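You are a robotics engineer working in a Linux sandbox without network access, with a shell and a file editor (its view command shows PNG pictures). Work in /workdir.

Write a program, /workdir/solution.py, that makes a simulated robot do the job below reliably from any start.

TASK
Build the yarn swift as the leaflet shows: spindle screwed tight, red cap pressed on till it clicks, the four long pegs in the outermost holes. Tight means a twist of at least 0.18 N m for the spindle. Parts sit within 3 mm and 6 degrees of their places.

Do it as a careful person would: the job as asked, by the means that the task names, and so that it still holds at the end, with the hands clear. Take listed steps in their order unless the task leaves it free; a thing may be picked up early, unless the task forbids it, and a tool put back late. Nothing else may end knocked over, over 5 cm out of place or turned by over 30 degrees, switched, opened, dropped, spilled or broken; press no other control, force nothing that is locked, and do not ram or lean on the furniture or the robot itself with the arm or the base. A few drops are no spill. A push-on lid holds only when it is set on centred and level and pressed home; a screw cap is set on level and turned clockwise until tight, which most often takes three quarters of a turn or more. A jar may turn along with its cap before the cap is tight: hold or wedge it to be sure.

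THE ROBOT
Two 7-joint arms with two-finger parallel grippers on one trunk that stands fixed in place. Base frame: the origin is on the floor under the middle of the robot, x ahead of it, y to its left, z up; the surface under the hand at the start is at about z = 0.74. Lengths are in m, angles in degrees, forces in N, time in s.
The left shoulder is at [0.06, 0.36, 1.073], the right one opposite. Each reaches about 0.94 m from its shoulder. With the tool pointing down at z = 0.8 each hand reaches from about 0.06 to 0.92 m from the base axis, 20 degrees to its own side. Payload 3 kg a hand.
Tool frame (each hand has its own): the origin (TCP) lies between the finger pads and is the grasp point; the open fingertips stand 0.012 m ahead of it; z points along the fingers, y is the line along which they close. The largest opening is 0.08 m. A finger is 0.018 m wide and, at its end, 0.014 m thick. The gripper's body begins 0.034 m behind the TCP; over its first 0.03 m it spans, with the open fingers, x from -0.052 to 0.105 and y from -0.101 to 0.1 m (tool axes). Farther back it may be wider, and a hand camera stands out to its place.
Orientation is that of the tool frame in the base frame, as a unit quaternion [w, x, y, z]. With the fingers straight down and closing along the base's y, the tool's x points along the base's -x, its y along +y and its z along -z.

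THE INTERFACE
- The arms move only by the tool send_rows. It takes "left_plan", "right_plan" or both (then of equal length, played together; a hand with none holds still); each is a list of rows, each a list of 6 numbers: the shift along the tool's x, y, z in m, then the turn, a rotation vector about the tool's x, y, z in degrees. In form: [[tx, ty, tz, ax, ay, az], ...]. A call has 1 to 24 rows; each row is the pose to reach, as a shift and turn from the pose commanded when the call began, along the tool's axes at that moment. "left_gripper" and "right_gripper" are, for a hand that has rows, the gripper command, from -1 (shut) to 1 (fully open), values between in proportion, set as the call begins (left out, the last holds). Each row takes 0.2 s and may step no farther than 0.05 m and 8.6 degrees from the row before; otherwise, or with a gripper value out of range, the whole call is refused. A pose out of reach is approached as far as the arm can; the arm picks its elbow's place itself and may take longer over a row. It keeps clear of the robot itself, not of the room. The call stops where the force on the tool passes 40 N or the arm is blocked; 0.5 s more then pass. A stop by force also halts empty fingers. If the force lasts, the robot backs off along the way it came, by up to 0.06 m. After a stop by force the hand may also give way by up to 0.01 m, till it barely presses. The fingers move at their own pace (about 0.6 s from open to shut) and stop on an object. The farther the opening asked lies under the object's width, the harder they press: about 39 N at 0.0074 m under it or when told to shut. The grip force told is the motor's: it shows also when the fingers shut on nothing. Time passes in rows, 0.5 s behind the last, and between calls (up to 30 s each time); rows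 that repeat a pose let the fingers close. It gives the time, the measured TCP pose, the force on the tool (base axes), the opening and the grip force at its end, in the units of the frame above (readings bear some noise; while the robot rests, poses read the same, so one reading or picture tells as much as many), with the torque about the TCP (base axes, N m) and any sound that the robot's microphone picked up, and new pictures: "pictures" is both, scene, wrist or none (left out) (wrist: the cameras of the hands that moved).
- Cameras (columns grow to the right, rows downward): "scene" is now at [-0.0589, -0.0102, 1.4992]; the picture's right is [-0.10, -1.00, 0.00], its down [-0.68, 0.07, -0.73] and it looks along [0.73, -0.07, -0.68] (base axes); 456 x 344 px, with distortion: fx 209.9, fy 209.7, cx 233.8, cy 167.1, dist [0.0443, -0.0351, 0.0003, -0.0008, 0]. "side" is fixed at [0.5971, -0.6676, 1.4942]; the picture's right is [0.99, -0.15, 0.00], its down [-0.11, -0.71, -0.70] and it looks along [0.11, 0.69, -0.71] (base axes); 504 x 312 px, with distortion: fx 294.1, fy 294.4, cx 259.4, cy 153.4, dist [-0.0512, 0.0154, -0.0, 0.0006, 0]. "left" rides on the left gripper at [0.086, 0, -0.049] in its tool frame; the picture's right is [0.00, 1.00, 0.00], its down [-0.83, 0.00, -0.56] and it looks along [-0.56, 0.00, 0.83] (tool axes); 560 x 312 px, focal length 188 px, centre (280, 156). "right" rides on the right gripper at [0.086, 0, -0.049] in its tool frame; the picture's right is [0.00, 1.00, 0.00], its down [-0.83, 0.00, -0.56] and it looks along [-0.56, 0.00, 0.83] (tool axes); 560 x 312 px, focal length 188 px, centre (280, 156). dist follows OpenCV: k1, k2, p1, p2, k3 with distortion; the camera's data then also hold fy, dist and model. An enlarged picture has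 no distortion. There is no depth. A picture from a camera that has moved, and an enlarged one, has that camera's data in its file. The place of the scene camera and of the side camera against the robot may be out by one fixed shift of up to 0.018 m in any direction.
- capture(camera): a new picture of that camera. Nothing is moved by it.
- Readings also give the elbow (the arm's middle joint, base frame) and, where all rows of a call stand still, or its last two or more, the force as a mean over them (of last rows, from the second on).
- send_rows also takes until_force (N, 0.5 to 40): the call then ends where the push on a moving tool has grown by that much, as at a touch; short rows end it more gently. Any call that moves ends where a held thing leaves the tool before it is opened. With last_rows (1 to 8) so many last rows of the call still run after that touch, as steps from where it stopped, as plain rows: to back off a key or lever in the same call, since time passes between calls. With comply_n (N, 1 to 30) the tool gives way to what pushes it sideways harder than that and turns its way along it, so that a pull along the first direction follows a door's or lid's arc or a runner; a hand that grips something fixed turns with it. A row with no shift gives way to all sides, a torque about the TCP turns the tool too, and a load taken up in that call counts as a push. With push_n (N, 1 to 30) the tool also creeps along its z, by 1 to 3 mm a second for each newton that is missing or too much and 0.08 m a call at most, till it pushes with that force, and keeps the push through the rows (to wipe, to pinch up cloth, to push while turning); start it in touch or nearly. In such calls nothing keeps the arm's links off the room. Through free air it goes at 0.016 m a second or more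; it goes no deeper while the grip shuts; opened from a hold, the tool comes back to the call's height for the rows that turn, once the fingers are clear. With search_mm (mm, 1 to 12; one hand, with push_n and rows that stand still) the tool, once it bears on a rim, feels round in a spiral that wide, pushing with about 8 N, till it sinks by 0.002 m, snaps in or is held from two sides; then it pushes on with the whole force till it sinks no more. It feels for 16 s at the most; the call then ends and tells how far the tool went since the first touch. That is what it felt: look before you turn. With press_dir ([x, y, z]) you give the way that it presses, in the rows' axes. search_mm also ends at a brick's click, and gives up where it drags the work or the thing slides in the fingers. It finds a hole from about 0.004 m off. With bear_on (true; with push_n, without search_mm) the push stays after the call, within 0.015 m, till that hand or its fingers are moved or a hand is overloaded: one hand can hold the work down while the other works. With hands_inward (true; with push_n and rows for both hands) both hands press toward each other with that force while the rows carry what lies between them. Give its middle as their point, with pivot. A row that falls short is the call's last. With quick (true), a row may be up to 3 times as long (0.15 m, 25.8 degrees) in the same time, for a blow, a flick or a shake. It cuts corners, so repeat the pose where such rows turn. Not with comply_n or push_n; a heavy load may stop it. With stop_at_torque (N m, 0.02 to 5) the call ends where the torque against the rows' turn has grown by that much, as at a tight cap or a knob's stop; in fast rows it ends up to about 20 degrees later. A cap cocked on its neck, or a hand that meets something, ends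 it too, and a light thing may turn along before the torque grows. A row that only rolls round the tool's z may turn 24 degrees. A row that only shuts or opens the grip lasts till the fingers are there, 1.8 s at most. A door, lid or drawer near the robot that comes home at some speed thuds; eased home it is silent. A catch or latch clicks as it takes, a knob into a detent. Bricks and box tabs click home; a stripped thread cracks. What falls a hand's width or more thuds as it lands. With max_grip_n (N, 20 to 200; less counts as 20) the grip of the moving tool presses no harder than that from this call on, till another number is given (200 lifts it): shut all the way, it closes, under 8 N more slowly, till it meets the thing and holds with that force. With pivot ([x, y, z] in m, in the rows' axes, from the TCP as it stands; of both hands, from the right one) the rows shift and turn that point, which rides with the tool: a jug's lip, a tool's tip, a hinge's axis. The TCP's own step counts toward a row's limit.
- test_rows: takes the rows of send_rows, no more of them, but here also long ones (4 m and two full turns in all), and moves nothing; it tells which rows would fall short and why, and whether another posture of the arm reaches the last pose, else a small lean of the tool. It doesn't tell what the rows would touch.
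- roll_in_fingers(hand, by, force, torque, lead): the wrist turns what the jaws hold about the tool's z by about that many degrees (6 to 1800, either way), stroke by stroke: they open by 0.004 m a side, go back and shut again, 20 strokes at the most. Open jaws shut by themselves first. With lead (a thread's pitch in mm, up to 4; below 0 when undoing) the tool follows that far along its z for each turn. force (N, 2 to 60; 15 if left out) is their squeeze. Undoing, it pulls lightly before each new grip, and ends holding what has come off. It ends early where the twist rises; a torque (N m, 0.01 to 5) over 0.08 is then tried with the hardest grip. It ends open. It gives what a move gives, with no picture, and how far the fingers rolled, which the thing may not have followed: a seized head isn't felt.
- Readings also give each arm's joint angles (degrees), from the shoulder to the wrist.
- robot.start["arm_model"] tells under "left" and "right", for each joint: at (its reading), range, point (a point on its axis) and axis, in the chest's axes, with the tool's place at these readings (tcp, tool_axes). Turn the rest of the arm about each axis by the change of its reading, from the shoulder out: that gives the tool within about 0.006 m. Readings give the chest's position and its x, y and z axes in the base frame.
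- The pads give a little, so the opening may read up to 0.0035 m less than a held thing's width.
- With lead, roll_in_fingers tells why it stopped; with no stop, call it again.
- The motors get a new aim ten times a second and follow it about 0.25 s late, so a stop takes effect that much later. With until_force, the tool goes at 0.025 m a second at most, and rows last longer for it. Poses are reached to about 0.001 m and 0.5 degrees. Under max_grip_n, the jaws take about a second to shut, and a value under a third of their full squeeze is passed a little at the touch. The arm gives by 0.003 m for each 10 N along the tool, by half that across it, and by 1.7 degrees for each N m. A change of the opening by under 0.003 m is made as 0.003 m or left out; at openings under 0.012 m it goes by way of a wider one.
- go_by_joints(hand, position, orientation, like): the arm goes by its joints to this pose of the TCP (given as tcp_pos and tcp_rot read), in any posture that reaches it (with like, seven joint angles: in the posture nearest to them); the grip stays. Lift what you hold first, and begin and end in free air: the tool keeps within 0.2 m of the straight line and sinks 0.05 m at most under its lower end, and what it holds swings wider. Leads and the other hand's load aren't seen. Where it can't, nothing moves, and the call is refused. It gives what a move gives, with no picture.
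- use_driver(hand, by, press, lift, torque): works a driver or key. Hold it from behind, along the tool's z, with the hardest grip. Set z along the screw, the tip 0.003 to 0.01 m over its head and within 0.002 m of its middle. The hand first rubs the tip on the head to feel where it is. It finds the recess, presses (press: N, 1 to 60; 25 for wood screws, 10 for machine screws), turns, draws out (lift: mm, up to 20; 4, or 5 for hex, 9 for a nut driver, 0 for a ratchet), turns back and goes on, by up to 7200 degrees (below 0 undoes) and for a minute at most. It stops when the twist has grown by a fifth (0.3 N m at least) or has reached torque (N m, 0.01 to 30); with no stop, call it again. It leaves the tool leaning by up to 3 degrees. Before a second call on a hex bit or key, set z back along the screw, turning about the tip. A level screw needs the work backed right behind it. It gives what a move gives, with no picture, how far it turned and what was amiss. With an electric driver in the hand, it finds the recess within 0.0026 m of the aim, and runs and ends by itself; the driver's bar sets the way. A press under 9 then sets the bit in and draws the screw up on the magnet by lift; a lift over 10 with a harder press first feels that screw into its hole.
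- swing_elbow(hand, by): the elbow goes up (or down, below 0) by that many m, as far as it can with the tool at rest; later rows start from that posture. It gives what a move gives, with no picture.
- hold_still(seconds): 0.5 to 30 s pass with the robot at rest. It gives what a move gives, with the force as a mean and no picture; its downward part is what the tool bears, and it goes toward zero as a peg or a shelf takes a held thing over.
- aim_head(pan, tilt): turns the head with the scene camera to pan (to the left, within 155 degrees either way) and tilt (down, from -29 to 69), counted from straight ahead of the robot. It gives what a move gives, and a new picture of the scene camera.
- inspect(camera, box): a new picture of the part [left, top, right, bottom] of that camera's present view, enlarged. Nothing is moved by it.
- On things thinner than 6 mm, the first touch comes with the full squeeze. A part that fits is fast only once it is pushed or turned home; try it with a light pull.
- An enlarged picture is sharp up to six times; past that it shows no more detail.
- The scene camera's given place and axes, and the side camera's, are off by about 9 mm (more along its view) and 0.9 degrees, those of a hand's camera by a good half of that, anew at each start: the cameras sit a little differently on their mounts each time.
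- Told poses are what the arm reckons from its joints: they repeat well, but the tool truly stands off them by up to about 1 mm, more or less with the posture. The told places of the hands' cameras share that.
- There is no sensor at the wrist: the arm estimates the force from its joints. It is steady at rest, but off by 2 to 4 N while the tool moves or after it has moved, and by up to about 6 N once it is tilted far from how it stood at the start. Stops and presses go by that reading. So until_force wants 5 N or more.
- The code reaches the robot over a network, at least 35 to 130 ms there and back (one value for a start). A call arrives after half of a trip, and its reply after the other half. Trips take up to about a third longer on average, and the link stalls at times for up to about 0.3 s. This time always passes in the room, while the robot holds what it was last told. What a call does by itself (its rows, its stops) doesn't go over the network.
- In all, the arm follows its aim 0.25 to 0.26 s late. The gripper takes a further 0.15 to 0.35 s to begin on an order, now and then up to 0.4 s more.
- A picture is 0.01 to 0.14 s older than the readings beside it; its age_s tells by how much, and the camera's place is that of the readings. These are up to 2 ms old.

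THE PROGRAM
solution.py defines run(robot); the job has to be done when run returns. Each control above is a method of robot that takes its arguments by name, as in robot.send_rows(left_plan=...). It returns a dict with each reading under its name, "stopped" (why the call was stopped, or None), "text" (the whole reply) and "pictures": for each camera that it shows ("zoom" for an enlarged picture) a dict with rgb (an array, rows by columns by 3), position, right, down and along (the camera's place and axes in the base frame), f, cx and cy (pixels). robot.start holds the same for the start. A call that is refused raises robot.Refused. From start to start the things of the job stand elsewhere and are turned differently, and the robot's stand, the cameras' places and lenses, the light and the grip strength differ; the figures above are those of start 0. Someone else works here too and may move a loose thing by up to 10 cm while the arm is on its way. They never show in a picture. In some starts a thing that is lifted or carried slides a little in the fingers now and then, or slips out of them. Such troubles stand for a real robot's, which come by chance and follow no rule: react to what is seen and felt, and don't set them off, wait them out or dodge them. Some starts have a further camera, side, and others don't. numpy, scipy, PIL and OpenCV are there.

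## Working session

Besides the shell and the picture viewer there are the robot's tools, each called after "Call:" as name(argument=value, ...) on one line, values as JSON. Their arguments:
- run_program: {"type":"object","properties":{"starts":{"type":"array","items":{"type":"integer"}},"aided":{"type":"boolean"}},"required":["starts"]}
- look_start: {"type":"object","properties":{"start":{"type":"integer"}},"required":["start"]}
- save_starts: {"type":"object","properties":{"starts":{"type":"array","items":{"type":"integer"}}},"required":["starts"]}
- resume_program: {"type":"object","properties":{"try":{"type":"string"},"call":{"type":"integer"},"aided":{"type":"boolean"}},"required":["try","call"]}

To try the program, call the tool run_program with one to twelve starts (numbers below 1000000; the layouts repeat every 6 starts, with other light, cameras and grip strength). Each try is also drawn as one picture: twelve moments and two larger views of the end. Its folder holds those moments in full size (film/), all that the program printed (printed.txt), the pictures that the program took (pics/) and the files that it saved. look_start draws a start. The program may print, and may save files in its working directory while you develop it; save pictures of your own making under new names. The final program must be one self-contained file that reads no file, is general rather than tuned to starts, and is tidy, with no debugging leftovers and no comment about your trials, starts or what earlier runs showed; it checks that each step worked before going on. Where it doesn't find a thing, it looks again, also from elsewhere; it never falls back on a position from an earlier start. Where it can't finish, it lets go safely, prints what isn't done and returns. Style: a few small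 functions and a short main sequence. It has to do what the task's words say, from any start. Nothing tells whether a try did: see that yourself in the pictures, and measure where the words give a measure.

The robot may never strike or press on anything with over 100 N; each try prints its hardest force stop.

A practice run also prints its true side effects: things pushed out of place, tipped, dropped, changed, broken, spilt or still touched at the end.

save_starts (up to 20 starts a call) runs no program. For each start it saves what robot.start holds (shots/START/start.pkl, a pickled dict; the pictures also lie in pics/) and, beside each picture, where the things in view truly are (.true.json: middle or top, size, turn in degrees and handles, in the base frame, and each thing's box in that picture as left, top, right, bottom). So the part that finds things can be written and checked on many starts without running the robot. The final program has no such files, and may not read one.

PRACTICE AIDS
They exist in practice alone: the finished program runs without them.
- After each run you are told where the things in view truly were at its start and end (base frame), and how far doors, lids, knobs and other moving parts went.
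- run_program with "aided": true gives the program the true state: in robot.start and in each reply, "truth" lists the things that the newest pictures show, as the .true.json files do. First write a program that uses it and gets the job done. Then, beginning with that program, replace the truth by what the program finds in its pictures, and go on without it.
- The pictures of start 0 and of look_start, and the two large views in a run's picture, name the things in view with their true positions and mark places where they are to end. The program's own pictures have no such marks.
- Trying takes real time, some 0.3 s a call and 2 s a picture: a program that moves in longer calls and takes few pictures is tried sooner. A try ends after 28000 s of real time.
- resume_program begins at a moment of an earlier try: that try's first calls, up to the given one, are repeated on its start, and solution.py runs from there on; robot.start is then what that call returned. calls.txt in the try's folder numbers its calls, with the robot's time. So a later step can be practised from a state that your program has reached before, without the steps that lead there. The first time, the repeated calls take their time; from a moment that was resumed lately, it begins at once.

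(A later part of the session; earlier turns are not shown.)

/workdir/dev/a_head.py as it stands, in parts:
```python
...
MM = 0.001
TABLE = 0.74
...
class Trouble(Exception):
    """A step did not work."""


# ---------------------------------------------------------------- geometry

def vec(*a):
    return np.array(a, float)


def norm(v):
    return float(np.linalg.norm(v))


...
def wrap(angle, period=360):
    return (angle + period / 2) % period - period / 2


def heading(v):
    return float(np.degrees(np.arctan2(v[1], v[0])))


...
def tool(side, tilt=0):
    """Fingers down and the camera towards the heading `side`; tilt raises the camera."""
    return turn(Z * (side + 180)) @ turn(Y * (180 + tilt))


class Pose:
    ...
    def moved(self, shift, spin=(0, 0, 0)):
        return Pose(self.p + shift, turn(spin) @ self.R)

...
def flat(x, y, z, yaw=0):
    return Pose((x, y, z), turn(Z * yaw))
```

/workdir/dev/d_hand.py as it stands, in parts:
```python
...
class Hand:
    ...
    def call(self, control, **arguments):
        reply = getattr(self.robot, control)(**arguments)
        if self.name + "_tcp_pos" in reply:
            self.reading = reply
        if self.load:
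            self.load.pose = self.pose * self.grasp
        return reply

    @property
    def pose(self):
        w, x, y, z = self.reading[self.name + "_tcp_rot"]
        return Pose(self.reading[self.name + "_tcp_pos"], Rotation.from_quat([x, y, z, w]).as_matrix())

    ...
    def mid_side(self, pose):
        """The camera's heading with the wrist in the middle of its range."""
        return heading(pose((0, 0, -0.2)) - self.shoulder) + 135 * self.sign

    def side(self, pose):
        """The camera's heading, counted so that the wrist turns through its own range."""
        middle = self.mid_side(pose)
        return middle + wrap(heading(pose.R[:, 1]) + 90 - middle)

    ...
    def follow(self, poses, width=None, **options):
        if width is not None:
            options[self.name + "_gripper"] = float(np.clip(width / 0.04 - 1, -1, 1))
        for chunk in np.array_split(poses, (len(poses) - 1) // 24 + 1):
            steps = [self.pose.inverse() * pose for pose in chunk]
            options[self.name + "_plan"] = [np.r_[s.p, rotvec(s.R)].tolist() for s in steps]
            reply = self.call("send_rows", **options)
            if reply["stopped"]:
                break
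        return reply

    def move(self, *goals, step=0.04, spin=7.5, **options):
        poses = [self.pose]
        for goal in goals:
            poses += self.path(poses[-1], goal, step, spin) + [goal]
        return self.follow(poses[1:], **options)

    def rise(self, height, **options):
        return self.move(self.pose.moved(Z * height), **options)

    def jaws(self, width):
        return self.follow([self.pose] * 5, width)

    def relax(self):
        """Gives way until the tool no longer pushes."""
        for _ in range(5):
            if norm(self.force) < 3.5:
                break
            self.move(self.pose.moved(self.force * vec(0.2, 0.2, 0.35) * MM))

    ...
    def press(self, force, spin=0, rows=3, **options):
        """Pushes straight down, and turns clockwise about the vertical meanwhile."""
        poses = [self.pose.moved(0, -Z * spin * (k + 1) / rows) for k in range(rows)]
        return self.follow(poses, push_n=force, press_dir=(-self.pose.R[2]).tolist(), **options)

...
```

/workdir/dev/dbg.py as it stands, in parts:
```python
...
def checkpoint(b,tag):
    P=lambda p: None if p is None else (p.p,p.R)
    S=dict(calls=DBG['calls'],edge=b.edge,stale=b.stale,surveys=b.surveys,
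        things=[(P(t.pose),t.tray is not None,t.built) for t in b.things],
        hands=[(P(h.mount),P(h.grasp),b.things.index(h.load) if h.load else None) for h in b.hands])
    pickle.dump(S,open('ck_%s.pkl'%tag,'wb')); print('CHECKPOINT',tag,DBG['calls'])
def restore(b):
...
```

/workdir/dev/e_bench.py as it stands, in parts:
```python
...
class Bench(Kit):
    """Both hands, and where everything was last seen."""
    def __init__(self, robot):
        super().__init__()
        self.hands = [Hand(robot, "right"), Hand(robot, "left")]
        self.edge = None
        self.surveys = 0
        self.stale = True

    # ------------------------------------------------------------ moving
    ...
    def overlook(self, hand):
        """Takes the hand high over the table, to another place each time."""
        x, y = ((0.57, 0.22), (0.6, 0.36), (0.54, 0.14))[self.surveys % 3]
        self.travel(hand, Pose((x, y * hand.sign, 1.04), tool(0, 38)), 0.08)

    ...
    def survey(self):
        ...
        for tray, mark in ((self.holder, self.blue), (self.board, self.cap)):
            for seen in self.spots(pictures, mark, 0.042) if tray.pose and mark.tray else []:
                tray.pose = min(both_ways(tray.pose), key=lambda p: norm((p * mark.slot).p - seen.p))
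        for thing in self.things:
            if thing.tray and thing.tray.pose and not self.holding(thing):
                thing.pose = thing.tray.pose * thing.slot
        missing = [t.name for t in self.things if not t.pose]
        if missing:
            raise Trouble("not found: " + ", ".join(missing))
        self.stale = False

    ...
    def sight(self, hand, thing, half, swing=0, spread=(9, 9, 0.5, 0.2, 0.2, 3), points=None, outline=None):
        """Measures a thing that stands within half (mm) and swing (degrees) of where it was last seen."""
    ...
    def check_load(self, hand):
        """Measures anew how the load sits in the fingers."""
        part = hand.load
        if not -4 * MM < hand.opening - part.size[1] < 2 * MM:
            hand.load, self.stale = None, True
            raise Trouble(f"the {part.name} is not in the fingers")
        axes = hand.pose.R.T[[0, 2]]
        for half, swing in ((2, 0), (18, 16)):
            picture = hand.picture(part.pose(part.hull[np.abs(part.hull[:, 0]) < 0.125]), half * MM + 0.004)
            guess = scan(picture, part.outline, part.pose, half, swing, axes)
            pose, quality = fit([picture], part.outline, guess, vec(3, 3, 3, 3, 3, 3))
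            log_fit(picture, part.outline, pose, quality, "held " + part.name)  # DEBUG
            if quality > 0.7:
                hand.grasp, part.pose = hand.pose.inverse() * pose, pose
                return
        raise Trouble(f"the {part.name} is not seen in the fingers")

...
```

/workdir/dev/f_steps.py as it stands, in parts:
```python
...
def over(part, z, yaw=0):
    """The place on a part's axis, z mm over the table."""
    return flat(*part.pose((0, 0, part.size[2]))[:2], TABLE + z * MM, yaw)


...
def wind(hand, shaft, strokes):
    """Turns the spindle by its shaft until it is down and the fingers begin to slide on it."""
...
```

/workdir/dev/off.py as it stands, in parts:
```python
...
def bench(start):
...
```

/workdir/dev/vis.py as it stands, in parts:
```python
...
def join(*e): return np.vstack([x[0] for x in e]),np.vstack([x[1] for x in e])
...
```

```bash
cd /workdir; cat dev/f_steps.py dev/dbg.py dev/m3.py dev/mk.sh dev/q.sh dev/p.sh
```

```text
# ---------------------------------------------------------------- steps

SHAFT = 81.5

def shift(bench, part, goal):
    """Moves a bar to another place on the table."""
    goal = min(both_ways(goal), key=lambda g: abs(wrap(g.yaw - part.pose.yaw)))
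    hand = bench.pick(part, bar_grips((35, 60, -35, 80, -60, 95, -80, 108, -100), (0, 10, 20, 30, -10, 40)), [goal])
    hand.rise(5 * MM)
    bench.travel(hand, (goal * hand.grasp.inverse()).moved(Z * 5 * MM))
    bench.check_load(hand)
    hand.carry(goal, step=2 * MM, until_force=8)
    bench.release(hand)
    part.pose = flat(*part.pose.p[:2], TABLE, part.pose.yaw)
    bench.sight(hand, part, 8)


def park(bench, arm):
    """Lays an arm aside, along the table's edge, to clear the middle."""
    places = [flat(bench.edge + x, y, TABLE, 90) for y in (-0.44, -0.5, 0.5) for x in np.arange(0.04, 0.2, 0.005)]
    free = [p for p in places if bench.clearance(p(arm.hull), [arm]) > 0.034]
    if not free:
        raise Trouble(f"no room for the {arm.name}")
    shift(bench, arm, free[0])


def set_foot(bench):
    """Brings the foot to a place that both hands reach and where the arms can swing."""
    places = [flat(bench.edge + x, y, TABLE, 90) for x in (0.14, 0.16, 0.18) for y in (-0.03, -0.06, 0, -0.09, 0.03)]

    def room(place):
        feet = np.vstack([place(bench.foot.hull), (place * flat(0, 0, 0, 90))(bench.cross.hull)])
        arms = place(circle(230, 55)[:, :3] * MM)
        return min(bench.clearance(feet, [bench.foot]), bench.clearance(arms) + 0.01, 0.025)
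    shift(bench, bench.foot, max(places, key=room))
    bench.foot.built = True


def take_bar(bench, part, offset, goals):
    """Grips a bar near its middle; one that lies awkwardly is first drawn to a free place."""
    grips = bar_grips((offset,), (0, 10, -10, 20))
    if not bench.holding(part) and not bench.choose(part, part.pose, grips, goals)[0]:
        shifts = sorted((vec(x, y, 0) for x in grid(0.16, 0.04) for y in grid(0.2, 0.04)), key=norm)
        places = (part.pose.moved(s) for s in shifts)
        free = (p for p in places if p.p[0] > bench.edge + 0.04 and bench.clearance(p(part.hull), [part]) > 0.03)
        place = next((p for p in free if bench.choose(part, p, grips, goals, 0.015)[0]), None)
        if not place:
            raise Trouble(f"no room to grip the {part.name}")
        shift(bench, part, place)
    return bench.pick(part, grips, goals)


def aim(bench, hand, target, seats, entry, aside, reach, outline=None):
    """Sees the load and its target in one picture, from beside the way in; gives the load's seat."""
    part = hand.load

    def effort(seat):
        tcp = seat.moved(Z * entry) * hand.grasp.inverse()
        return abs(hand.side(tcp) - hand.side(hand.pose)) + 1000 * (not bench.admits(hand, tcp, part, 0.012))

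    if part.tray:
        hand.rise(0.025, step=0.005)
        part.tray = None
    seat = min(seats(), key=effort)
    tcp = seat * hand.grasp.inverse()
    bench.make_way(hand)
    bench.travel(hand, tcp.moved(Z * (entry + 0.01) + turn(Z * hand.side(tcp)) @ aside * MM))
    bench.check_load(hand)
    points = np.vstack([seat.p + Z * entry, flat(*seat.p[:2], target.pose.p[2])(circle(reach, 0)[:, :3] * MM)])
    bench.sight(hand, target, 6 if target.is_round else 12, points=points, outline=outline)
    seat = min(seats(), key=effort)
    hand.carry(seat.moved(Z * (entry + 0.005)), step=0.02)
    return seat


def lower(hand, seat, entries, stop=0):
    """Brings the load down over each edge in turn, to `stop` over its seat."""
    if all(hand.ease(seat, entry) for entry in entries):
        hand.carry(seat.moved(Z * stop), step=2 * MM, until_force=7)
        if hand.load.pose.p[2] - seat.p[2] < stop + 2 * MM:
            return
    hand.carry(seat.moved(Z * (entries[0] + 0.01)), step=4 * MM)
    raise Trouble(f"the {hand.load.name} does not go down")


def let_go(bench, hand, seat):
    """Releases the load and checks that it sits in its seat."""
    part = hand.load
    bench.release(hand)
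    part.pose = seat
    lean = 0.3 if part.is_round else 2
    bench.sight(hand, part, 4, spread=(3, 3, 3, lean, lean, 3))
    if norm(part.pose.p - seat.p) > 3 * MM or part.pose.lean > 4:
        raise Trouble(f"the {part.name} does not sit in its place")
    part.pose, part.built = flat(*part.pose.p[:2], seat.p[2], part.pose.yaw), True


# The cross foot's way into the lap, as shifts (mm) and tilts about its middle (degrees): each notch
# takes hold of the other foot with one wall first and draws it into line.
LAP = [(42, 3, 30, 0, 10), (42, 3, 20, 0, 10), (42, -2, 20, 0, 10), (42, -9, 16.5, 0, 0), (42, -9, 13, 4, 0),
       (2.5, -9, 10, 4, 0), (-2, -9, 9.8, 4, 0), (-9, -9, 8, 0, 0), (-9, -9, 0, 0, 0)]


def cross_feet(bench):
    def seats():
        return both_ways(flat(*bench.foot.pose.p[:2], TABLE, bench.foot.pose.yaw + 90))

    hand = take_bar(bench, bench.cross, 35, seats())
    seat = aim(bench, hand, bench.foot, seats, 0.02, vec(0, 60, 0), 80)
    way = max(both_ways(seat), key=lambda s: (s.inverse() * seat * hand.grasp.inverse()).p[0])
    poses = [way * Pose(vec(x, y, z) * MM, turn((roll, pitch, 0))) * way.inverse() * seat for x, y, z, pitch, roll in LAP]
    hand.carry(poses[0])
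    hand.carry(*poses[1:], step=2 * MM, spin=1.5, until_force=10)
    if bench.cross.pose.p[2] > TABLE + 3 * MM:
        hand.rise(0.025, step=4 * MM)
        raise Trouble("the cross foot does not go into the lap")
    bench.place(bench.foot, flat(*poses[-1].p, bench.foot.pose.yaw))
    let_go(bench, hand, poses[-1])


def over(part, z, yaw=0):
    """The place on a part's axis, z mm over the table."""
    return flat(*part.pose((0, 0, part.size[2]))[:2], TABLE + z * MM, yaw)


def set_spindle(bench):
    def seats():
        return any_way(over(bench.cross, 9))

    spindle = bench.spindle
    hand = bench.pick(spindle, round_grips(spindle, 56, (0,)), seats())
    seat = aim(bench, hand, bench.cross, seats, 0.011, vec(-25, 0, 0), 25)
    lower(hand, seat, (0.011,))
    hand.load, spindle.pose, spindle.built = None, over(spindle, 2), True


def wind(hand, shaft, strokes):
    """Turns the spindle by its shaft until it is down and the fingers begin to slide on it."""
    for _ in range(strokes):
        hand.jaws(0.02)
        hand.move(Pose(shaft, tool(hand.mid_side(hand.pose) + 140)), spin=8.4)
        hand.jaws(0)
        hand.press(15)
        height = hand.pose.p[2]
        hand.press(15, 270, 48)
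        sunk = height - hand.pose.p[2]
        print("   stroke", "%.1f" % (sunk / MM), hand.pose.p)  # DEBUG
        hand.relax()
        if sunk > 2.5 * MM:
            break
    hand.jaws(0.05)


def screw_spindle(bench):
    """Runs the spindle down and tightens it by its collar. The feet are pressed on the table so
    hard that they hold about twice the twist asked: once they turn along, it is tight."""
    spindle, cross = bench.spindle, bench.cross
    hand = min(bench.hands, key=lambda hand: norm(hand.pose.p - spindle.pose.p))
    for strokes, push in ((9, 12), (2, 12), (2, 9), (2, 7)):
        axis = flat(*spindle.pose.p[:2], TABLE)
        wind(hand, axis.p + Z * 0.062, strokes)
        shaft = hand.pose
        grip = Pose(axis.p + Z * 0.042, tool(heading(axis.p - hand.shoulder) + 10 * hand.sign, 40))
        hand.move(shaft.moved(Z * 0.04), grip.moved(Z * 0.06))
        bench.sight(hand, cross, 5, 8)
        before = cross.pose.yaw
        hand.move(grip.moved((cross.pose.p - grip.p) * (1, 1, 0)), step=0.005, until_force=10)
        hand.jaws(0)
        hand.press(push)
        hand.press(push, 20, 20, stop_at_torque=0.8)
        hand.relax()
        hand.jaws(0.05)
        hand.rise(0.06)
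        bench.sight(hand, cross, 5, 22)
        bench.foot.pose = cross.pose * flat(0, 0, 0, 90)
        print("   feet turned", wrap(before - cross.pose.yaw))  # DEBUG
        if wrap(before - cross.pose.yaw) > 4:
            return
        hand.move(shaft.moved(Z * 0.04), shaft)
    raise Trouble("the spindle does not get tight")


def on_shaft(part):
    """A stacked part's outline together with the shaft."""
    bottom = (part.pose.p[2] - TABLE) / MM
    return part.outline if part.name == "spindle" else with_shaft(part.outline, part.size[2] / MM + 1, SHAFT - bottom)


def stack_ring(bench, ring, below, z):
    def seats():
        return any_way(over(below, z))

    entry = (SHAFT - z) * MM
    grips = round_grips(ring, ring.size[2] / 2 / MM, (25, 10), (7, 9, 10.5))
    hand = bench.pick(ring, grips, [seat.moved(Z * entry) for seat in seats()])
    seat = aim(bench, hand, below, seats, entry, vec(-28, 0, 0), 22, on_shaft(below))
    gaps = (gap for gap in np.arange(0.5, 12) * MM if bench.admits(hand, seat.moved(Z * gap) * hand.grasp.inverse(), ring, 0))
    lower(hand, seat, (entry,), next(gaps, 0.008))
    let_go(bench, hand, seat)


def stack_arm(bench, arm, below, along, angle):
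    def seats():
        return both_ways(over(below, 51, along.pose.yaw + angle))

    entry = (SHAFT - 51) * MM
    hand = take_bar(bench, arm, 30, [seat.moved(Z * entry) for seat in seats()])
    seat = aim(bench, hand, below, seats, entry, vec(0, 60, 0), 22 if below.is_round else 70, on_shaft(below))
    lower(hand, seat, (entry, 0.008) if below is bench.dark else (entry,))
    let_go(bench, hand, seat)


def press_cap(bench):
    def seats():
        return any_way(over(bench.washer, 73))

    cap, entry = bench.cap, (SHAFT - 73) * MM
    hand = bench.pick(cap, round_grips(cap, 17, (0,)), [seat.moved(Z * entry) for seat in seats()])
    seat = aim(bench, hand, bench.washer, seats, entry, vec(-28, 0, 0), 22, on_shaft(bench.washer))
    hand.ease(seat, entry)
    for force in (12, 20, 28):
        reply = hand.press(force, rows=6)
        if "snap" in reply["text"]:
            break
    let_go(bench, hand, seat)


def attempt(bench, step, *parts, tries=5):
    """Does a step; after a mishap it looks over the table again and starts the step anew."""
    for left in reversed(range(tries)):
        try:
            if bench.stale:
                bench.survey()
            return step(bench, *parts)
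        except Trouble as trouble:
            print(f"{step.__name__}: {trouble}")
            if not left:
                raise


np.set_printoptions(precision=4, suppress=True, linewidth=170)
import os, pickle
DBG = dict(n=0, robot=None, t=0)
def draw(pic, outline, pose, scale=2, col=(0,255,0), im=None):
    if im is None: im=cv2.resize(np.ascontiguousarray(pic.rgb[:,:,::-1]).astype(np.uint8),None,fx=scale,fy=scale,interpolation=cv2.INTER_CUBIC)
    for u in pic.trace(outline,pose)[1]:
        cv2.circle(im,tuple(np.round(((u+.5)*scale-.5)*8).astype(int).tolist()),int(4*scale)+2,col,-1,cv2.LINE_AA,3)
    return im
def show(P): return '(%.4f %.4f %.4f yaw %.2f lean %.2f)'%(*P.p,P.yaw,P.lean)
TRUE={'dark arm':'dark swift arm','pale arm':'pale swift arm','red cap':'spindle cap'}
def true_of(name,p):
    name=name.replace('held ',''); name=TRUE.get(name,name)
    if name.startswith('skein'): name='skein peg'
    c=[t for t in DBG.get('truth',[]) if t['name']==name]
    if not c: return ''
    t=min(c,key=lambda t:norm(vec(*t['centre'])-p))
    return 'true %s bot %.3f yaw %s tilt %s'%(t['centre'][:2],t['foot_top_z'][0],t['yaw'],t['tilt'])
def log_fit(pic, outline, pose, q, name, more=''):
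    DBG['n']+=1
    print('  fit %d %s q=%.2f %s %s'%(DBG['n'],name,q,show(pose),true_of(name,pose.p)),*more)
    im=draw(pic,outline,pose,1); cv2.putText(im,"%s %.2f"%(name,q),(63,13),0,0.45,(0,255,255),1)
    cv2.imwrite('fit%03d.jpg'%DBG['n'],im)
_call=Hand.call
STD=('time','left_','right_','chest','head pan','stops so far')
def _logged(self,control,**a):
    r=_call(self,control,**a)
    if 'truth' in r and r.get('pictures'):
        T=r['truth']; DBG['truth']=T['things'] if isinstance(T,dict) else T
    DBG['calls']=DBG.get('calls',0)+1
    if control not in ('inspect','capture'):
        extra=[l for l in r['text'].split('\n') if not l.startswith(STD) and 'joints allow' not in l]
        opts={k:v for k,v in a.items() if not k.endswith('_plan') and not k.endswith('_gripper')}
        extra=[l.replace('the force on the tool changed by as much as was asked','touch').split('; the commanded')[0] for l in extra]; opts.pop('press_dir',0)
        if extra or DBG.get('v'): st(self,'%s %s'%(opts,extra))
    return r
Hand.call=_logged
def st(h,tag=''):
    print('   #%d t=%.0f %s p=%s F=%s T=%s op=%.4f %s'%(DBG['calls'],h.reading['time'],h.name[0],h.pose.p,h.force,h.reading[h.name+'_ft_torque'],h.opening,tag))
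import base64
def checkpoint(b,tag):
    P=lambda p: None if p is None else (p.p,p.R)
    S=dict(calls=DBG['calls'],edge=b.edge,stale=b.stale,surveys=b.surveys,
        things=[(P(t.pose),t.tray is not None,t.built) for t in b.things],
        hands=[(P(h.mount),P(h.grasp),b.things.index(h.load) if h.load else None) for h in b.hands])
    pickle.dump(S,open('ck_%s.pkl'%tag,'wb')); print('CHECKPOINT',tag,DBG['calls'])
def restore(b):
    S=pickle.loads(base64.b64decode(CK)); P=lambda p: None if p is None else Pose(*p)
    DBG['calls']=S['calls']; b.edge,b.stale,b.surveys=S['edge'],S['stale'],S['surveys']
    for t,(p,tray,built) in zip(b.things,S['things']):
        t.pose,t.built=P(p),built
        if not tray: t.tray=None
    for h,(m,g,l) in zip(b.hands,S['hands']):
        h.mount,h.grasp,h.load=P(m),P(g),None if l is None else b.things[l]
def run(robot):
    b=Bench(robot)
    steps=[('prep',Bench.prepare),('p1',park,b.pale),('p2',park,b.dark),('foot',set_foot),('cross',cross_feet),('spindle',set_spindle),('tight',screw_spindle),
      ('spacer',stack_ring,b.spacer,b.spindle,36),('bearing',stack_ring,b.bearing,b.spacer,46),('dark',stack_arm,b.dark,b.bearing,b.foot,45),('pale',stack_arm,b.pale,b.dark,b.dark,90),
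      ('washer',stack_ring,b.washer,b.pale,67),('cap',press_cap)]
    if CK:
        restore(b); steps=steps[[s[0] for s in steps].index(TAG)+1:]
    for tag,step,*a in steps:
        if tag=='prep': step(b)
        else: attempt(b,step,*a,tries=3)
        checkpoint(b,tag)
#!/bin/bash
# usage: mk.sh main.py [run tag] -> debug build
cd /workdir; cat dev/a_head.py dev/b_vision.py dev/c_kit.py dev/d_hand.py dev/e_bench.py dev/f_steps.py dev/dbg.py $1 > solution.py
if [ -n "$2" ]; then f=$(ls runs/$2*/ck_$3.pkl | head -1); echo "TAG='$3'; CK='$(base64 -w0 $f)'" >> solution.py; python -c "import pickle;print('$f',pickle.load(open('$f','rb'))['calls'])"; else echo "CK=None" >> solution.py; fi
python -m py_compile solution.py
#!/bin/bash
# q.sh run : log without the good fits
f=$(ls -d /workdir/runs/$1* | head -1)/printed.txt
grep -vE "fit .* q=(0\.[89]|1\.)|^ *File|^ *~|^ *\^|eased [0-9]$" $f | sed -e 's/lean //' -e "s/'until_force'/uf/; s/'//g; s/  */ /g" | cut -c1-${W:-170} | awk '/^CHECKPOINT/{printf "[%s %s] ",$2,$3; next} /^ stroke/{printf "s%s ",$2; next}{print}'
#!/bin/bash
# p.sh run [from] [to] : compact print of a run's log
f=$(ls -d /workdir/runs/$1* | head -1)/printed.txt
sed -n "${2:-1},${3:-999}p" $f | sed -e "s/, 'press_dir': \[[^]]*\]//" -e 's/lean //' -e "s/'until_force'/uf/; s/'//g; s/  */ /g" | cut -c1-${W:-260}
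```

```bash
cd /workdir; ls; ls runs | tail -12; dev/q.sh 033; ls pics | tail -30
```

```text
__pycache__
dev
pics
runs
shots
solution.py
start0
022_start2
023_start2
024_start0
025_start1
026_start1
027_start1
028_start1
029_start3
030_start3
031_start3
032_start3
033_start4
[prep 10] [p1 35] [p2 48] [foot 65]  #81 t=148 l p=[ 0.6455 -0.0207 0.7658] F=[-1. 0.5 1.5] T=[-0.2, 0.18, -0.02] op=0.0397 {uf: 10} [stopped in row 19 (left hand): touch]
cross_feet: the cross foot does not go into the lap
[cross 93]  fit 28 held spindle q=0.79 (0.6604 -0.0133 0.7713 yaw -99.94 0.27) true [0.661, -0.013] bot 0.771 yaw -99.0 tilt 1
[spindle 116] s1.3 s1.3 s1.4 s1.3 s1.1 s1.1 s1.1 s1.2 s6.3  feet turned 0.2155133302720742
s6.4  feet turned 0.18995987603844355
s13.4  feet turned -0.13600696315063487
 #270 t=611 r p=[ 0.6889 -0.0158 0.7889] F=[0.1 0. 1.3] T=[-0.02, -0.05, 0.11] op=0.0197 {} [stopped in row 3 (right hand): the held thing left the tool]
 #273 t=618 r p=[ 0.6901 -0.0171 0.7882] F=[-3.3 -4.9 12.1] T=[0.15, 0.02, 0.16] op=0.0076 {push_n: 15} [right hand out of reach, approached as far as the arm can: row 15
Traceback (most recent call last):
Refused: row 1 steps farther than a row can; nothing moved
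a.png
b.png
```

View /workdir/start0/pics/000_side.png

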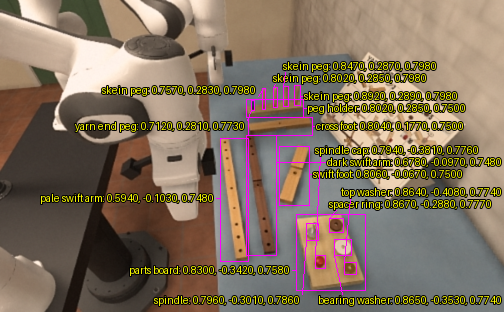

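```bash
cd /workdir; ls runs/033_start4 | head -20 | tr '\n' ' '; grep -n "out of reach" runs/033_start4/printed.txt | cut -c1-700; sed -n 1,5p runs/033_start4/calls.txt | cut -c1-200; cat dev/off.py | head -40
```

```text
calls.txt ck_cross.pkl ck_foot.pkl ck_p1.pkl ck_p2.pkl ck_prep.pkl ck_spindle.pkl film film.png fit001.jpg fit002.jpg fit003.jpg fit004.jpg fit005.jpg fit006.jpg fit007.jpg fit008.jpg fit009.jpg fit010.jpg fit011.jpg 60:   #273 t=618 r p=[ 0.6901 -0.0171  0.7882] F=[-3.3 -4.9 12.1] T=[0.15, 0.02, 0.16] op=0.0076 {'push_n': 15} ['right hand out of reach, approached as far as the arm can: row 15 (row 15: joint 7 at its end (1 is at the shoulder); short by 0.0 m and 1.0 degrees)']
1 1.0 s send_rows
2 5.2 s send_rows
3 9.1 s send_rows
4 9.2 s inspect
5 9.7 s inspect
import json,pickle,glob,sys
src=''.join(open('/workdir/dev/%s.py'%n).read() for n in 'a_head b_vision c_kit d_hand e_bench f_steps'.split())
exec(src)
np.set_printoptions(precision=4, suppress=True, linewidth=170)
class R: pass
def bench(start):
    r=R(); r.start=pickle.load(open('/workdir/shots/%d/start.pkl'%start,'rb'))
    b=Bench(r); T={}
    for f in sum([glob.glob('/workdir/shots/%d/pics/*.true.json'%k) for k in range(start%6,20,6)],[]):
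        j=json.load(open(f)); j=j['things'] if isinstance(j,dict) else j
        for t in j: T[(t['name'],tuple(t['centre']))]=t
    def get(n): return [t for t in T.values() if t['name']==n]
    def P(t,dy=0): return flat(*t['centre'][:2],TABLE,t['yaw']+dy)
    for th,n in ((b.foot,'swift foot'),(b.cross,'cross foot'),(b.dark,'dark swift arm'),(b.pale,'pale swift arm'),(b.board,'parts board')):
        th.pose=P(get(n)[0])
    bl=get('yarn end peg')[0]; b.holder.pose=P(bl,90)*Pose((0.09,0,0))
    for t in b.things:
        if t.tray: t.pose=t.tray.pose*t.slot
    b.edge=0.534
    return b
```

```bash
cd /workdir; grep -l "roll_in" runs/*/calls.txt; for f in $(grep -l "roll_in" runs/*/calls.txt); do d=$(dirname $f); echo $d; grep -iE "roll" $d/printed.txt | cut -c1-330 | head -6; done
```

```text
runs/007_start0/calls.txt
runs/008_start0/calls.txt
runs/009_start0/calls.txt
runs/010_start0/calls.txt
runs/011_start0/calls.txt
runs/012_start0/calls.txt
runs/013_start0/calls.txt
runs/007_start0
   [roll_in_fingers] ['fingers rolled: 360.0', 'strokes: 3']
roll           t=163.6 r p=[ 0.671  -0.021   0.8179] yaw=-90.2 tilt=-0.2 F=[2.  0.4 1.5] T=[0.02, 0.24, 0.14] op=0.015 gf=0.1
   [roll_in_fingers] ['fingers rolled: 360.0', 'strokes: 3']
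roll           t=190.7 r p=[ 0.6707 -0.0217  0.8171] yaw=-90.5 tilt=-0.4 F=[1.3 0.9 1.1] T=[0.04, 0.03, 0.15] op=0.015 gf=0.1
   [roll_in_fingers] ['fingers rolled: 360.0', 'strokes: 3']
roll           t=218.1 r p=[ 0.6707 -0.0224  0.8156] yaw=-90.8 tilt=-0.2 F=[ 0.9 -0.3 -0.3] T=[0.17, 0.19, 0.23] op=0.015 gf=0.0
runs/008_start0
runs/009_start0
runs/010_start0
runs/011_start0
runs/012_start0
runs/013_start0
```

```bash
cd /workdir; python - <<'E'
import re
p='dev/d_hand.py'; s=open(p).read()
s=s.replace('''            reply = self.call("send_rows", **options)
            if reply["stopped"]:
                break
        return reply
''','''            reply = self.call("send_rows", **options)
            if not reply["stopped"] and "out of reach" in reply["text"]:
                reply["stopped"] = "out of reach"
            if reply["stopped"]:
                break
        return reply
''')
open(p,'w').write(s)
E
cat > dev/m4.py <<'E'
def tz(h,tag):
    T=h.reading[h.name+'_ft_torque']
    print('   %s yaw %.2f z %.4f F %s T %s op %.4f'%(tag,heading(h.pose.R[:,1]),h.pose.p[2],h.force,T,h.opening), h.reading.get('stopped') or '')
def run(robot):
    b=Bench(robot); restore(b)
    spindle,cross=b.spindle,b.cross
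    hand = min(b.hands, key=lambda hand: norm(hand.pose.p - spindle.pose.p))
    axis = flat(*spindle.pose.p[:2], TABLE)
    wind(hand, axis.p + Z * 0.062, 9)
    checkpoint(b,'wound')
    shaft=hand.pose
    grip = Pose(axis.p + Z * 0.042, tool(heading(axis.p - hand.shoulder) + 10 * hand.sign, 40))
    hand.move(shaft.moved(Z * 0.04), grip.moved(Z * 0.06))
    for push in (12,6,0):
        b.sight(hand, cross, 5, 20)
        hand.move(grip.moved((cross.pose.p - grip.p) * (1, 1, 0)), step=0.005, until_force=10)
        tz(hand,'open')
        hand.jaws(0); tz(hand,'shut')
        if push: hand.press(push); tz(hand,'pressed')
        for k in range(3):
            if push: hand.press(push,10,5)
            else: hand.move(hand.pose.moved(0,-Z*10),spin=2)
            tz(hand,'turn')
        hand.call('hold_still',seconds=1); tz(hand,'still')
        hand.jaws(0.05); tz(hand,'opened')
        hand.call('hold_still',seconds=1); tz(hand,'still')
        hand.rise(0.06)
        hand.move(grip.moved(Z*0.06))
    b.sight(hand, cross, 5, 35)
E
dev/mk.sh dev/m4.py 033 spindle
```

```text
runs/033_start4/ck_spindle.pkl 116
```

Call:
resume_program(try="runs/033_start4", call=116, aided=true)

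```text
start 4: the program ran to its end; ended at 512 s after 126 calls; force stops 0; side effects: none; picture: runs/034_start4/film.png
truly, at the start (base frame, m): swift foot middle [0.823, -0.053, 0.75], turned -99.0 degrees; cross foot middle [0.89, 0.205, 0.75], turned 1.0 degrees; spacer ring middle [0.846, -0.272, 0.777], turned -96.0 degrees; bearing washer middle [0.84, -0.336, 0.774], turned -96.0 degrees; top washer middle [0.834, -0.391, 0.774], turned -96.0 degrees; dark swift arm middle [0.68, -0.06, 0.748], turned -90.0 degrees; pale swift arm middle [0.622, -0.028, 0.748], turned -93.0 degrees; skein peg middle [0.66, 0.312, 0.798], turned -91.0 degrees; skein peg middle [0.705, 0.311, 0.798], turned -91.0 degrees; skein peg middle [0.75, 0.31, 0.798], turned -91.0 degrees; skein peg middle [0.795, 0.309, 0.798], turned -91.0 degrees; yarn end peg middle [0.615, 0.312, 0.773], turned -91.0 degrees; spindle middle [0.775, -0.279, 0.786], turned -96.0 degrees; spindle cap middle [0.767, -0.359, 0.776], turned -96.0 degrees; peg holder middle [0.705, 0.311, 0.75], turned -91.0 degrees; parts board middle [0.806, -0.323, 0.758], turned -96.0 degrees
truly, at the end (base frame, m): swift foot middle [0.685, -0.011, 0.75], turned -132.0 degrees; cross foot middle [0.685, -0.011, 0.75], turned -42.0 degrees; spacer ring middle [0.846, -0.272, 0.777], turned -96.0 degrees; bearing washer middle [0.839, -0.336, 0.774], turned -96.0 degrees; top washer middle [0.834, -0.391, 0.774], turned -96.0 degrees; dark swift arm middle [0.636, -0.44, 0.748], turned -90.0 degrees; pale swift arm middle [0.571, -0.44, 0.748], turned -90.0 degrees; skein peg middle [0.66, 0.312, 0.798], turned -91.0 degrees; skein peg middle [0.705, 0.311, 0.798], turned -91.0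 degrees; skein peg middle [0.75, 0.31, 0.798], turned -91.0 degrees; skein peg middle [0.795, 0.309, 0.798], turned -91.0 degrees; yarn end peg middle [0.615, 0.312, 0.773], turned -91.0 degrees; spindle middle [0.685, -0.011, 0.782], turned -141.0 degrees; spindle cap middle [0.767, -0.359, 0.776], turned -96.0 degrees; peg holder middle [0.705, 0.311, 0.75], turned -91.0 degrees; parts board middle [0.806, -0.323, 0.758], turned -96.0 degrees
0.686, -0.013] bot 0.740 yaw -3.0 tilt 0
   open yaw -70.98 z 0.7816 F [ 1.2  0.6 -2.2] T [0.04, 0.0, 0.29] op 0.0497 
   shut yaw -70.98 z 0.7817 F [ 1.   0.8 -2. ] T [0.09, 0.04, 0.41] op 0.0289 
   pressed yaw -71.22 z 0.7814 F [-2.7 -2.9 15.1] T [0.09, 0.11, 0.26] op 0.0289 
   turn yaw -80.97 z 0.7794 F [-2.7 -3.7  9.2] T [-0.01, -0.32, 0.32] op 0.0286 
   turn yaw -90.36 z 0.7785 F [ 0.6 -2.7 10.9] T [0.22, -0.2, 0.55] op 0.0286 
   turn yaw -100.68 z 0.7768 F [-2.1 -3.1 11.6] T [-0.02, -0.17, 0.32] op 0.0292 
   still yaw -101.04 z 0.7767 F [-2.3 -3.  11.2] T [-0.05, -0.12, 0.21] op 0.0292 
   opened yaw -101.04 z 0.7767 F [-1.3  0.2 -1.7] T [0.02, -0.21, 0.08] op 0.0502 
   still yaw -101.04 z 0.7767 F [-1.4  0.3 -1.7] T [0.02, -0.22, 0.08] op 0.0502 
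  fit 2 cross foot q=0.91 (0.6848 -0.0131 0.7405 yaw -3.06 lean 0.15) true [0.685, -0.013] bot 0.740 yaw -3.0 tilt 0
   open yaw -71.29 z 0.7814 F [-0.6  0.4 -0.6] T [-0.11, -0.05, 0.24] op 0.0502 
   shut yaw -71.32 z 0.7820 F [ 0.7 -2.  -0.7] T [0.15, 0.0, 0.3] op 0.0289 
   pressed yaw -71.32 z 0.7820 F [-0.3 -2.7  6. ] T [-0.07, 0.0, 0.24] op 0.0289 
   turn yaw -81.40 z 0.7813 F [ 2.5 -3.5  4.6] T [0.23, -0.01, 0.23] op 0.0286 
   turn yaw -91.02 z 0.7801 F [ 0.6 -1.7  4.7] T [0.22, -0.16, 0.48] op 0.0284 
   turn yaw -100.68 z 0.7792 F [ 1.7 -0.7  4.3] T [-0.08, -0.13, 0.37] op 0.0286 
   still yaw -100.79 z 0.7791 F [ 1.6 -0.3  4.7] T [-0.23, -0.01, 0.27] op 0.0286 
   opened yaw -100.78 z 0.7792 F [ 0.4 -0.7 -2.2] T [-0.04, -0.1, 0.11] op 0.0497 
   still yaw -100.78 z 0.7791 F [ 0.4 -0.6 -2.2] T [-0.05, -0.1, 0.1] op 0.0497 
  fit 3 cross foot q=0.88 (0.6848 -0.0119 0.7407 yaw -11.32 lean 0.19) true [0.685, -0.012] bot 0.740 yaw -11.0 tilt 0
   open yaw -70.85 z 0.7815 F [ 1.7  0.7 -2.5] T [0.11, 0.24, 0.34] op 0.0497 
   shut yaw -70.79 z 0.7815 F [ 0.4  1.  -1.7] T [-0.02, 0.17, 0.39] op 0.0286 
   turn yaw -80.82 z 0.7812 F [ 0.5 -1.3 -1.3] T [0.16, 0.01, 0.25] op 0.0286 
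   turn yaw -90.98 z 0.7811 F [-0.4  0.2 -3.6] T [0.12, -0.23, 0.08] op 0.0286 
   turn yaw -101.37 z 0.7808 F [ 0.1  0.3 -1.1] T [0.05, -0.02, 0.13] op 0.0286 
   still yaw -101.22 z 0.7808 F [-0.3  0.6 -1.1] T [-0.19, 0.14, 0.14] op 0.0286 
   opened yaw -101.22 z 0.7818 F [-0.2 -0.4 -2. ] T [-0.07, 0.01, 0.15] op 0.0497 
   still yaw -101.22 z 0.7819 F [-0.3 -0.4 -1.9] T [-0.07, 0.01, 0.15] op 0.0497 
  fit 4 cross foot q=0.70 (0.6848 -0.0110 0.7407 yaw -41.70 lean 0.26) true [0.685, -0.011] bot 0.740 yaw -42.0 tilt 0
```

```bash
cd /workdir; python - <<'E'
p='dev/f_steps.py'; s=open(p).read()
a=s.index('def screw_spindle'); b=s.index('def on_shaft')
s=s[:a]+'''def tighten(bench, hand, push):
    """Twists the spindle by its collar while pressing the feet on the table; gives whether it is tight."""
    cross, radius, spin = bench.cross, 0.015, 30
    grip = Pose((*cross.pose.p[:2], TABLE + 0.042), tool(heading(cross.pose.p - hand.shoulder) + 10 * hand.sign, 40))
    hand.move(hand.pose.moved(Z * 0.04), grip.moved(Z * 0.06))
    bench.sight(hand, cross, 5, 12)
    before = cross.pose.yaw
    hand.move(grip.moved((cross.pose.p - grip.p) * (1, 1, 0)), step=0.005, until_force=10)
    hand.jaws(0)
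    hand.press(push)
    height = hand.pose.p[2]
    hand.press(push, spin, 12)
    sunk = height - hand.pose.p[2]
    hand.relax()
    hand.jaws(0.05)
    hand.rise(0.06)
    bench.sight(hand, cross, 5, spin + 2)
    bench.foot.pose = cross.pose * flat(0, 0, 0, 90)
    # Pads that slide round the collar slide down it too, in the ratio of the twisting force to the push.
    twist = radius * push * radius * np.radians(spin) / sunk if sunk > MM else 0
    print("   feet turned %.1f sunk %.1f twist %.2f" % (wrap(before - cross.pose.yaw), sunk / MM, twist))  # DEBUG
    return twist > 1.2 * TIGHT or wrap(before - cross.pose.yaw) > 4


def screw_spindle(bench):
    spindle = bench.spindle
    hand = min(bench.hands, key=lambda hand: norm(hand.pose.p - spindle.pose.p))
    for strokes, push in ((12, 10), (1, 8), (3, 10), (1, 6)):
        wind(hand, vec(*spindle.pose.p[:2], TABLE + 0.062), strokes)
        if tighten(bench, hand, push):
            bench.sight(hand, spindle, 3, spread=(1, 1, 6, 0.5, 0.5, 3))
            if spindle.pose.p[2] < TABLE + 4.5 * MM:
                spindle.pose = over(spindle, 2)
                return
        hand.move(Pose(spindle.pose.p + Z * 0.11, tool(hand.side(hand.pose))))
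    raise Trouble("the spindle does not get tight")


'''+s[b:]
s=s.replace("SHAFT = 81.5\n","SHAFT = 81.5\nTIGHT = 0.18\n\n")
s=s.replace('''        hand.jaws(0.02)
        hand.move(Pose(shaft, tool(hand.mid_side(hand.pose) + 140)), spin=8.4)
''','''        hand.jaws(0.02)
        hand.move(Pose(shaft, tool(hand.mid_side(hand.pose) + 140)), step=0.01, spin=8.4)
''')
open(p,'w').write(s)
p='dev/d_hand.py'; s=open(p).read()
s=s.replace('''        return self.follow(poses[1:], **options)
''','''        reply = self.follow(poses[1:], **options)
        if "left the tool" in (reply["stopped"] or ""):
            if self.load:
                raise Dropped(self)
            return self.move(goals[-1], step=step, spin=spin, **options)
        return reply
''')
open(p,'w').write(s)
E
grep -n "Trouble" dev/a_head.py
```

```text
13:class Trouble(Exception):
```

```bash
cd /workdir; python - <<'E'
p='dev/d_hand.py'; s=open(p).read()
s=s.replace('''        if "left the tool" in (reply["stopped"] or ""):
            if self.load:
                raise Dropped(self)
            return self.move(goals[-1], step=step, spin=spin, **options)
''','''        if "left the tool" in (reply["stopped"] or ""):
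            return self.move(goals[-1], step=step, spin=spin, **options)
''')
s=s.replace('''            self.load.pose = self.pose * self.grasp
        return reply
''','''            self.load.pose = self.pose * self.grasp
            if "left the tool" in (reply.get("stopped") or ""):
                part, self.load = self.load, None
                raise Lost(f"the {part.name} slipped out of the fingers")
        return reply
''')
open(p,'w').write(s)
p='dev/a_head.py'; s=open(p).read()
s=s.replace('''    """A step did not work."""
''','''    """A step did not work."""


class Lost(Trouble):
    """Something is not where it was last seen."""
''')
open(p,'w').write(s)
p='dev/e_bench.py'; s=open(p).read()
s=s.replace('''            self.stale = True
            raise Trouble(f"the {thing.name} is not seen where''','''            raise Lost(f"the {thing.name} is not seen where''')
s=s.replace('''            self.stale = True
            raise Trouble(f"the fingers met''','''            raise Lost(f"the fingers met''')
s=s.replace('''            hand.load, self.stale = None, True
            raise Trouble(f"the {part.name} is not in''','''            hand.load = None
            raise Lost(f"the {part.name} is not in''')
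s=s.replace('''tool(0, 38)), 0.08)''','''tool(0, 38)), None if hand.load else 0.08)''')
s=s.replace('''            raise Trouble("not found: " + ", ".join(missing))''','''            raise Lost("not found: " + ", ".join(missing))''')
open(p,'w').write(s)
p='dev/f_steps.py'; s=open(p).read()
s=s.replace('''            print(f"{step.__name__}: {trouble}")
''','''            print(f"{step.__name__}: {trouble}")
            bench.stale = isinstance(trouble, Lost)
''')
open(p,'w').write(s)
E
dev/mk.sh dev/m3.py 033 spindle
```

```text
runs/033_start4/ck_spindle.pkl 116
```

Call:
resume_program(try="runs/033_start4", call=116, aided=true)

```text
start 4: the program crashed; ended at 654 s after 204 calls; force stops 0; side effects: none; picture: runs/035_start4/film.png
truly, at the start (base frame, m): swift foot middle [0.823, -0.053, 0.75], turned -99.0 degrees; cross foot middle [0.89, 0.205, 0.75], turned 1.0 degrees; spacer ring middle [0.846, -0.272, 0.777], turned -96.0 degrees; bearing washer middle [0.84, -0.336, 0.774], turned -96.0 degrees; top washer middle [0.834, -0.391, 0.774], turned -96.0 degrees; dark swift arm middle [0.68, -0.06, 0.748], turned -90.0 degrees; pale swift arm middle [0.622, -0.028, 0.748], turned -93.0 degrees; skein peg middle [0.66, 0.312, 0.798], turned -91.0 degrees; skein peg middle [0.705, 0.311, 0.798], turned -91.0 degrees; skein peg middle [0.75, 0.31, 0.798], turned -91.0 degrees; skein peg middle [0.795, 0.309, 0.798], turned -91.0 degrees; yarn end peg middle [0.615, 0.312, 0.773], turned -91.0 degrees; spindle middle [0.775, -0.279, 0.786], turned -96.0 degrees; spindle cap middle [0.767, -0.359, 0.776], turned -96.0 degrees; peg holder middle [0.705, 0.311, 0.75], turned -91.0 degrees; parts board middle [0.806, -0.323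, 0.758], turned -96.0 degrees
truly, at the end (base frame, m): swift foot middle [0.686, -0.012, 0.75], turned -93.0 degrees; cross foot middle [0.686, -0.012, 0.75], turned -3.0 degrees; spacer ring middle [0.686, -0.012, 0.781], turned -101.0 degrees; bearing washer middle [0.686, -0.012, 0.788], turned -96.0 degrees; top washer middle [0.834, -0.391, 0.774], turned -96.0 degrees; dark swift arm middle [0.686, -0.013, 0.799], turned -48.0 degrees; pale swift arm middle [0.605, -0.285, 0.757], turned -42.0 degrees; skein peg middle [0.66, 0.312, 0.798], turned -91.0 degrees; skein peg middle [0.705, 0.311, 0.798], turned -91.0 degrees; skein peg middle [0.75, 0.31, 0.798], turned -91.0 degrees; skein peg middle [0.795, 0.309, 0.798], turned -91.0 degrees; yarn end peg middle [0.615, 0.312, 0.773], turned -91.0 degrees; spindle middle [0.686, -0.012, 0.782], turned -102.0 degrees; spindle cap middle [0.766, -0.36, 0.776], turned -95.0 degrees; parts board middle [0.806, -0.323, 0.758], turned -96.0 degrees; peg holder middle [0.705, 0.311, 0.75], turned -91.0 degrees
0.740 yaw -90.0 tilt 0
  fit 20 held pale arm q=1.00 (0.5714 -0.4403 0.7402 yaw 90.20 lean 0.18) true [0.571, -0.44] bot 0.740 yaw -90.0 tilt 0
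stack_arm: the pale arm slipped out of the fingers
  fit 21 parts board q=0.88 (0.8055 -0.3224 0.7400 yaw -96.01 lean 0.01) true [0.806, -0.323] bot 0.740 yaw -96.0 tilt 0 0.88
  fit 22 pale arm q=0.30 (0.6146 -0.2670 0.7400 yaw 153.03 lean 0.00) true [0.605, -0.285] bot 0.727 yaw -42.0 tilt 7 0.30
  fit 23 pale arm q=0.60 (0.6380 -0.3151 0.7400 yaw 138.15 lean 0.01) true [0.605, -0.285] bot 0.727 yaw -42.0 tilt 7 0.60
  fit 24 peg holder q=0.90 (0.7045 0.3122 0.7400 yaw -1.27 lean 0.02) true [0.705, 0.311] bot 0.740 yaw -91.0 tilt 0 0.90
  fit 25 pale arm q=0.30 (0.6161 -0.2653 0.8320 yaw 148.43 lean 0.07) true [0.605, -0.285] bot 0.727 yaw -42.0 tilt 7
stack_arm: the pale arm is not seen where it should be
  fit 26 parts board q=0.90 (0.8060 -0.3220 0.7398 yaw -96.00 lean 0.07) true [0.806, -0.323] bot 0.740 yaw -96.0 tilt 0 0.90
  fit 27 pale arm q=0.26 (0.6243 -0.2647 0.7400 yaw 146.02 lean 0.00) true [0.605, -0.285] bot 0.727 yaw -42.0 tilt 7 0.26
  fit 28 pale arm q=0.45 (0.6785 -0.3586 0.7400 yaw 136.39 lean 0.01) true [0.605, -0.285] bot 0.727 yaw -42.0 tilt 7 0.45
  fit 29 peg holder q=0.91 (0.7053 0.3124 0.7401 yaw -1.29 lean 0.03) true [0.705, 0.311] bot 0.740 yaw -91.0 tilt 0 0.91
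  fit 30 pale arm q=0.32 (0.6142 -0.2643 0.8321 yaw 149.49 lean 0.07) true [0.605, -0.285] bot 0.727 yaw -42.0 tilt 7
stack_arm: the pale arm is not seen where it should be
Traceback (most recent call last):
  File "solution.py", line 1132, in run
    else: attempt(b,step,*a,tries=3)
          ~~~~~~~^^^^^^^^^^^^^^^^^^^
  File "solution.py", line 1062, in attempt
    return step(bench, *parts)
  File "solution.py", line 1035, in stack_arm
    hand = take_bar(bench, arm, 30, [seat.moved(Z * entry) for seat in seats()])
  File "solution.py", line 869, in take_bar
    return bench.pick(part, grips, goals)
           ~~~~~~~~~~^^^^^^^^^^^^^^^^^^^^
  File "solution.py", line 780, in pick
    self.sight(hand, part, half)
    ~~~~~~~~~~^^^^^^^^^^^^^^^^^^
  File "solution.py", line 743, in sight
    raise Lost(f"the {thing.name} is not seen where it should be")
<run_path>.Lost: the pale arm is not seen where it should be
```

```bash
cd /workdir; W=230 dev/q.sh 035 | head -30
```

```text
s1.5 s1.2 s1.1 s1.7 s1.2 s1.5 s1.2 s1.3 s5.7  feet turned 0.2 sunk 3.6 twist 0.33
[tight 218] [spacer 240] [bearing 263] [dark 286] stack_arm: the pale arm slipped out of the fingers
 fit 22 pale arm q=0.30 (0.6146 -0.2670 0.7400 yaw 153.03 0.00) true [0.605, -0.285] bot 0.727 yaw -42.0 tilt 7 0.30
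 fit 23 pale arm q=0.60 (0.6380 -0.3151 0.7400 yaw 138.15 0.01) true [0.605, -0.285] bot 0.727 yaw -42.0 tilt 7 0.60
 fit 25 pale arm q=0.30 (0.6161 -0.2653 0.8320 yaw 148.43 0.07) true [0.605, -0.285] bot 0.727 yaw -42.0 tilt 7
stack_arm: the pale arm is not seen where it should be
 fit 27 pale arm q=0.26 (0.6243 -0.2647 0.7400 yaw 146.02 0.00) true [0.605, -0.285] bot 0.727 yaw -42.0 tilt 7 0.26
 fit 28 pale arm q=0.45 (0.6785 -0.3586 0.7400 yaw 136.39 0.01) true [0.605, -0.285] bot 0.727 yaw -42.0 tilt 7 0.45
 fit 30 pale arm q=0.32 (0.6142 -0.2643 0.8321 yaw 149.49 0.07) true [0.605, -0.285] bot 0.727 yaw -42.0 tilt 7
stack_arm: the pale arm is not seen where it should be
Traceback (most recent call last):
<run_path>.Lost: the pale arm is not seen where it should be
```

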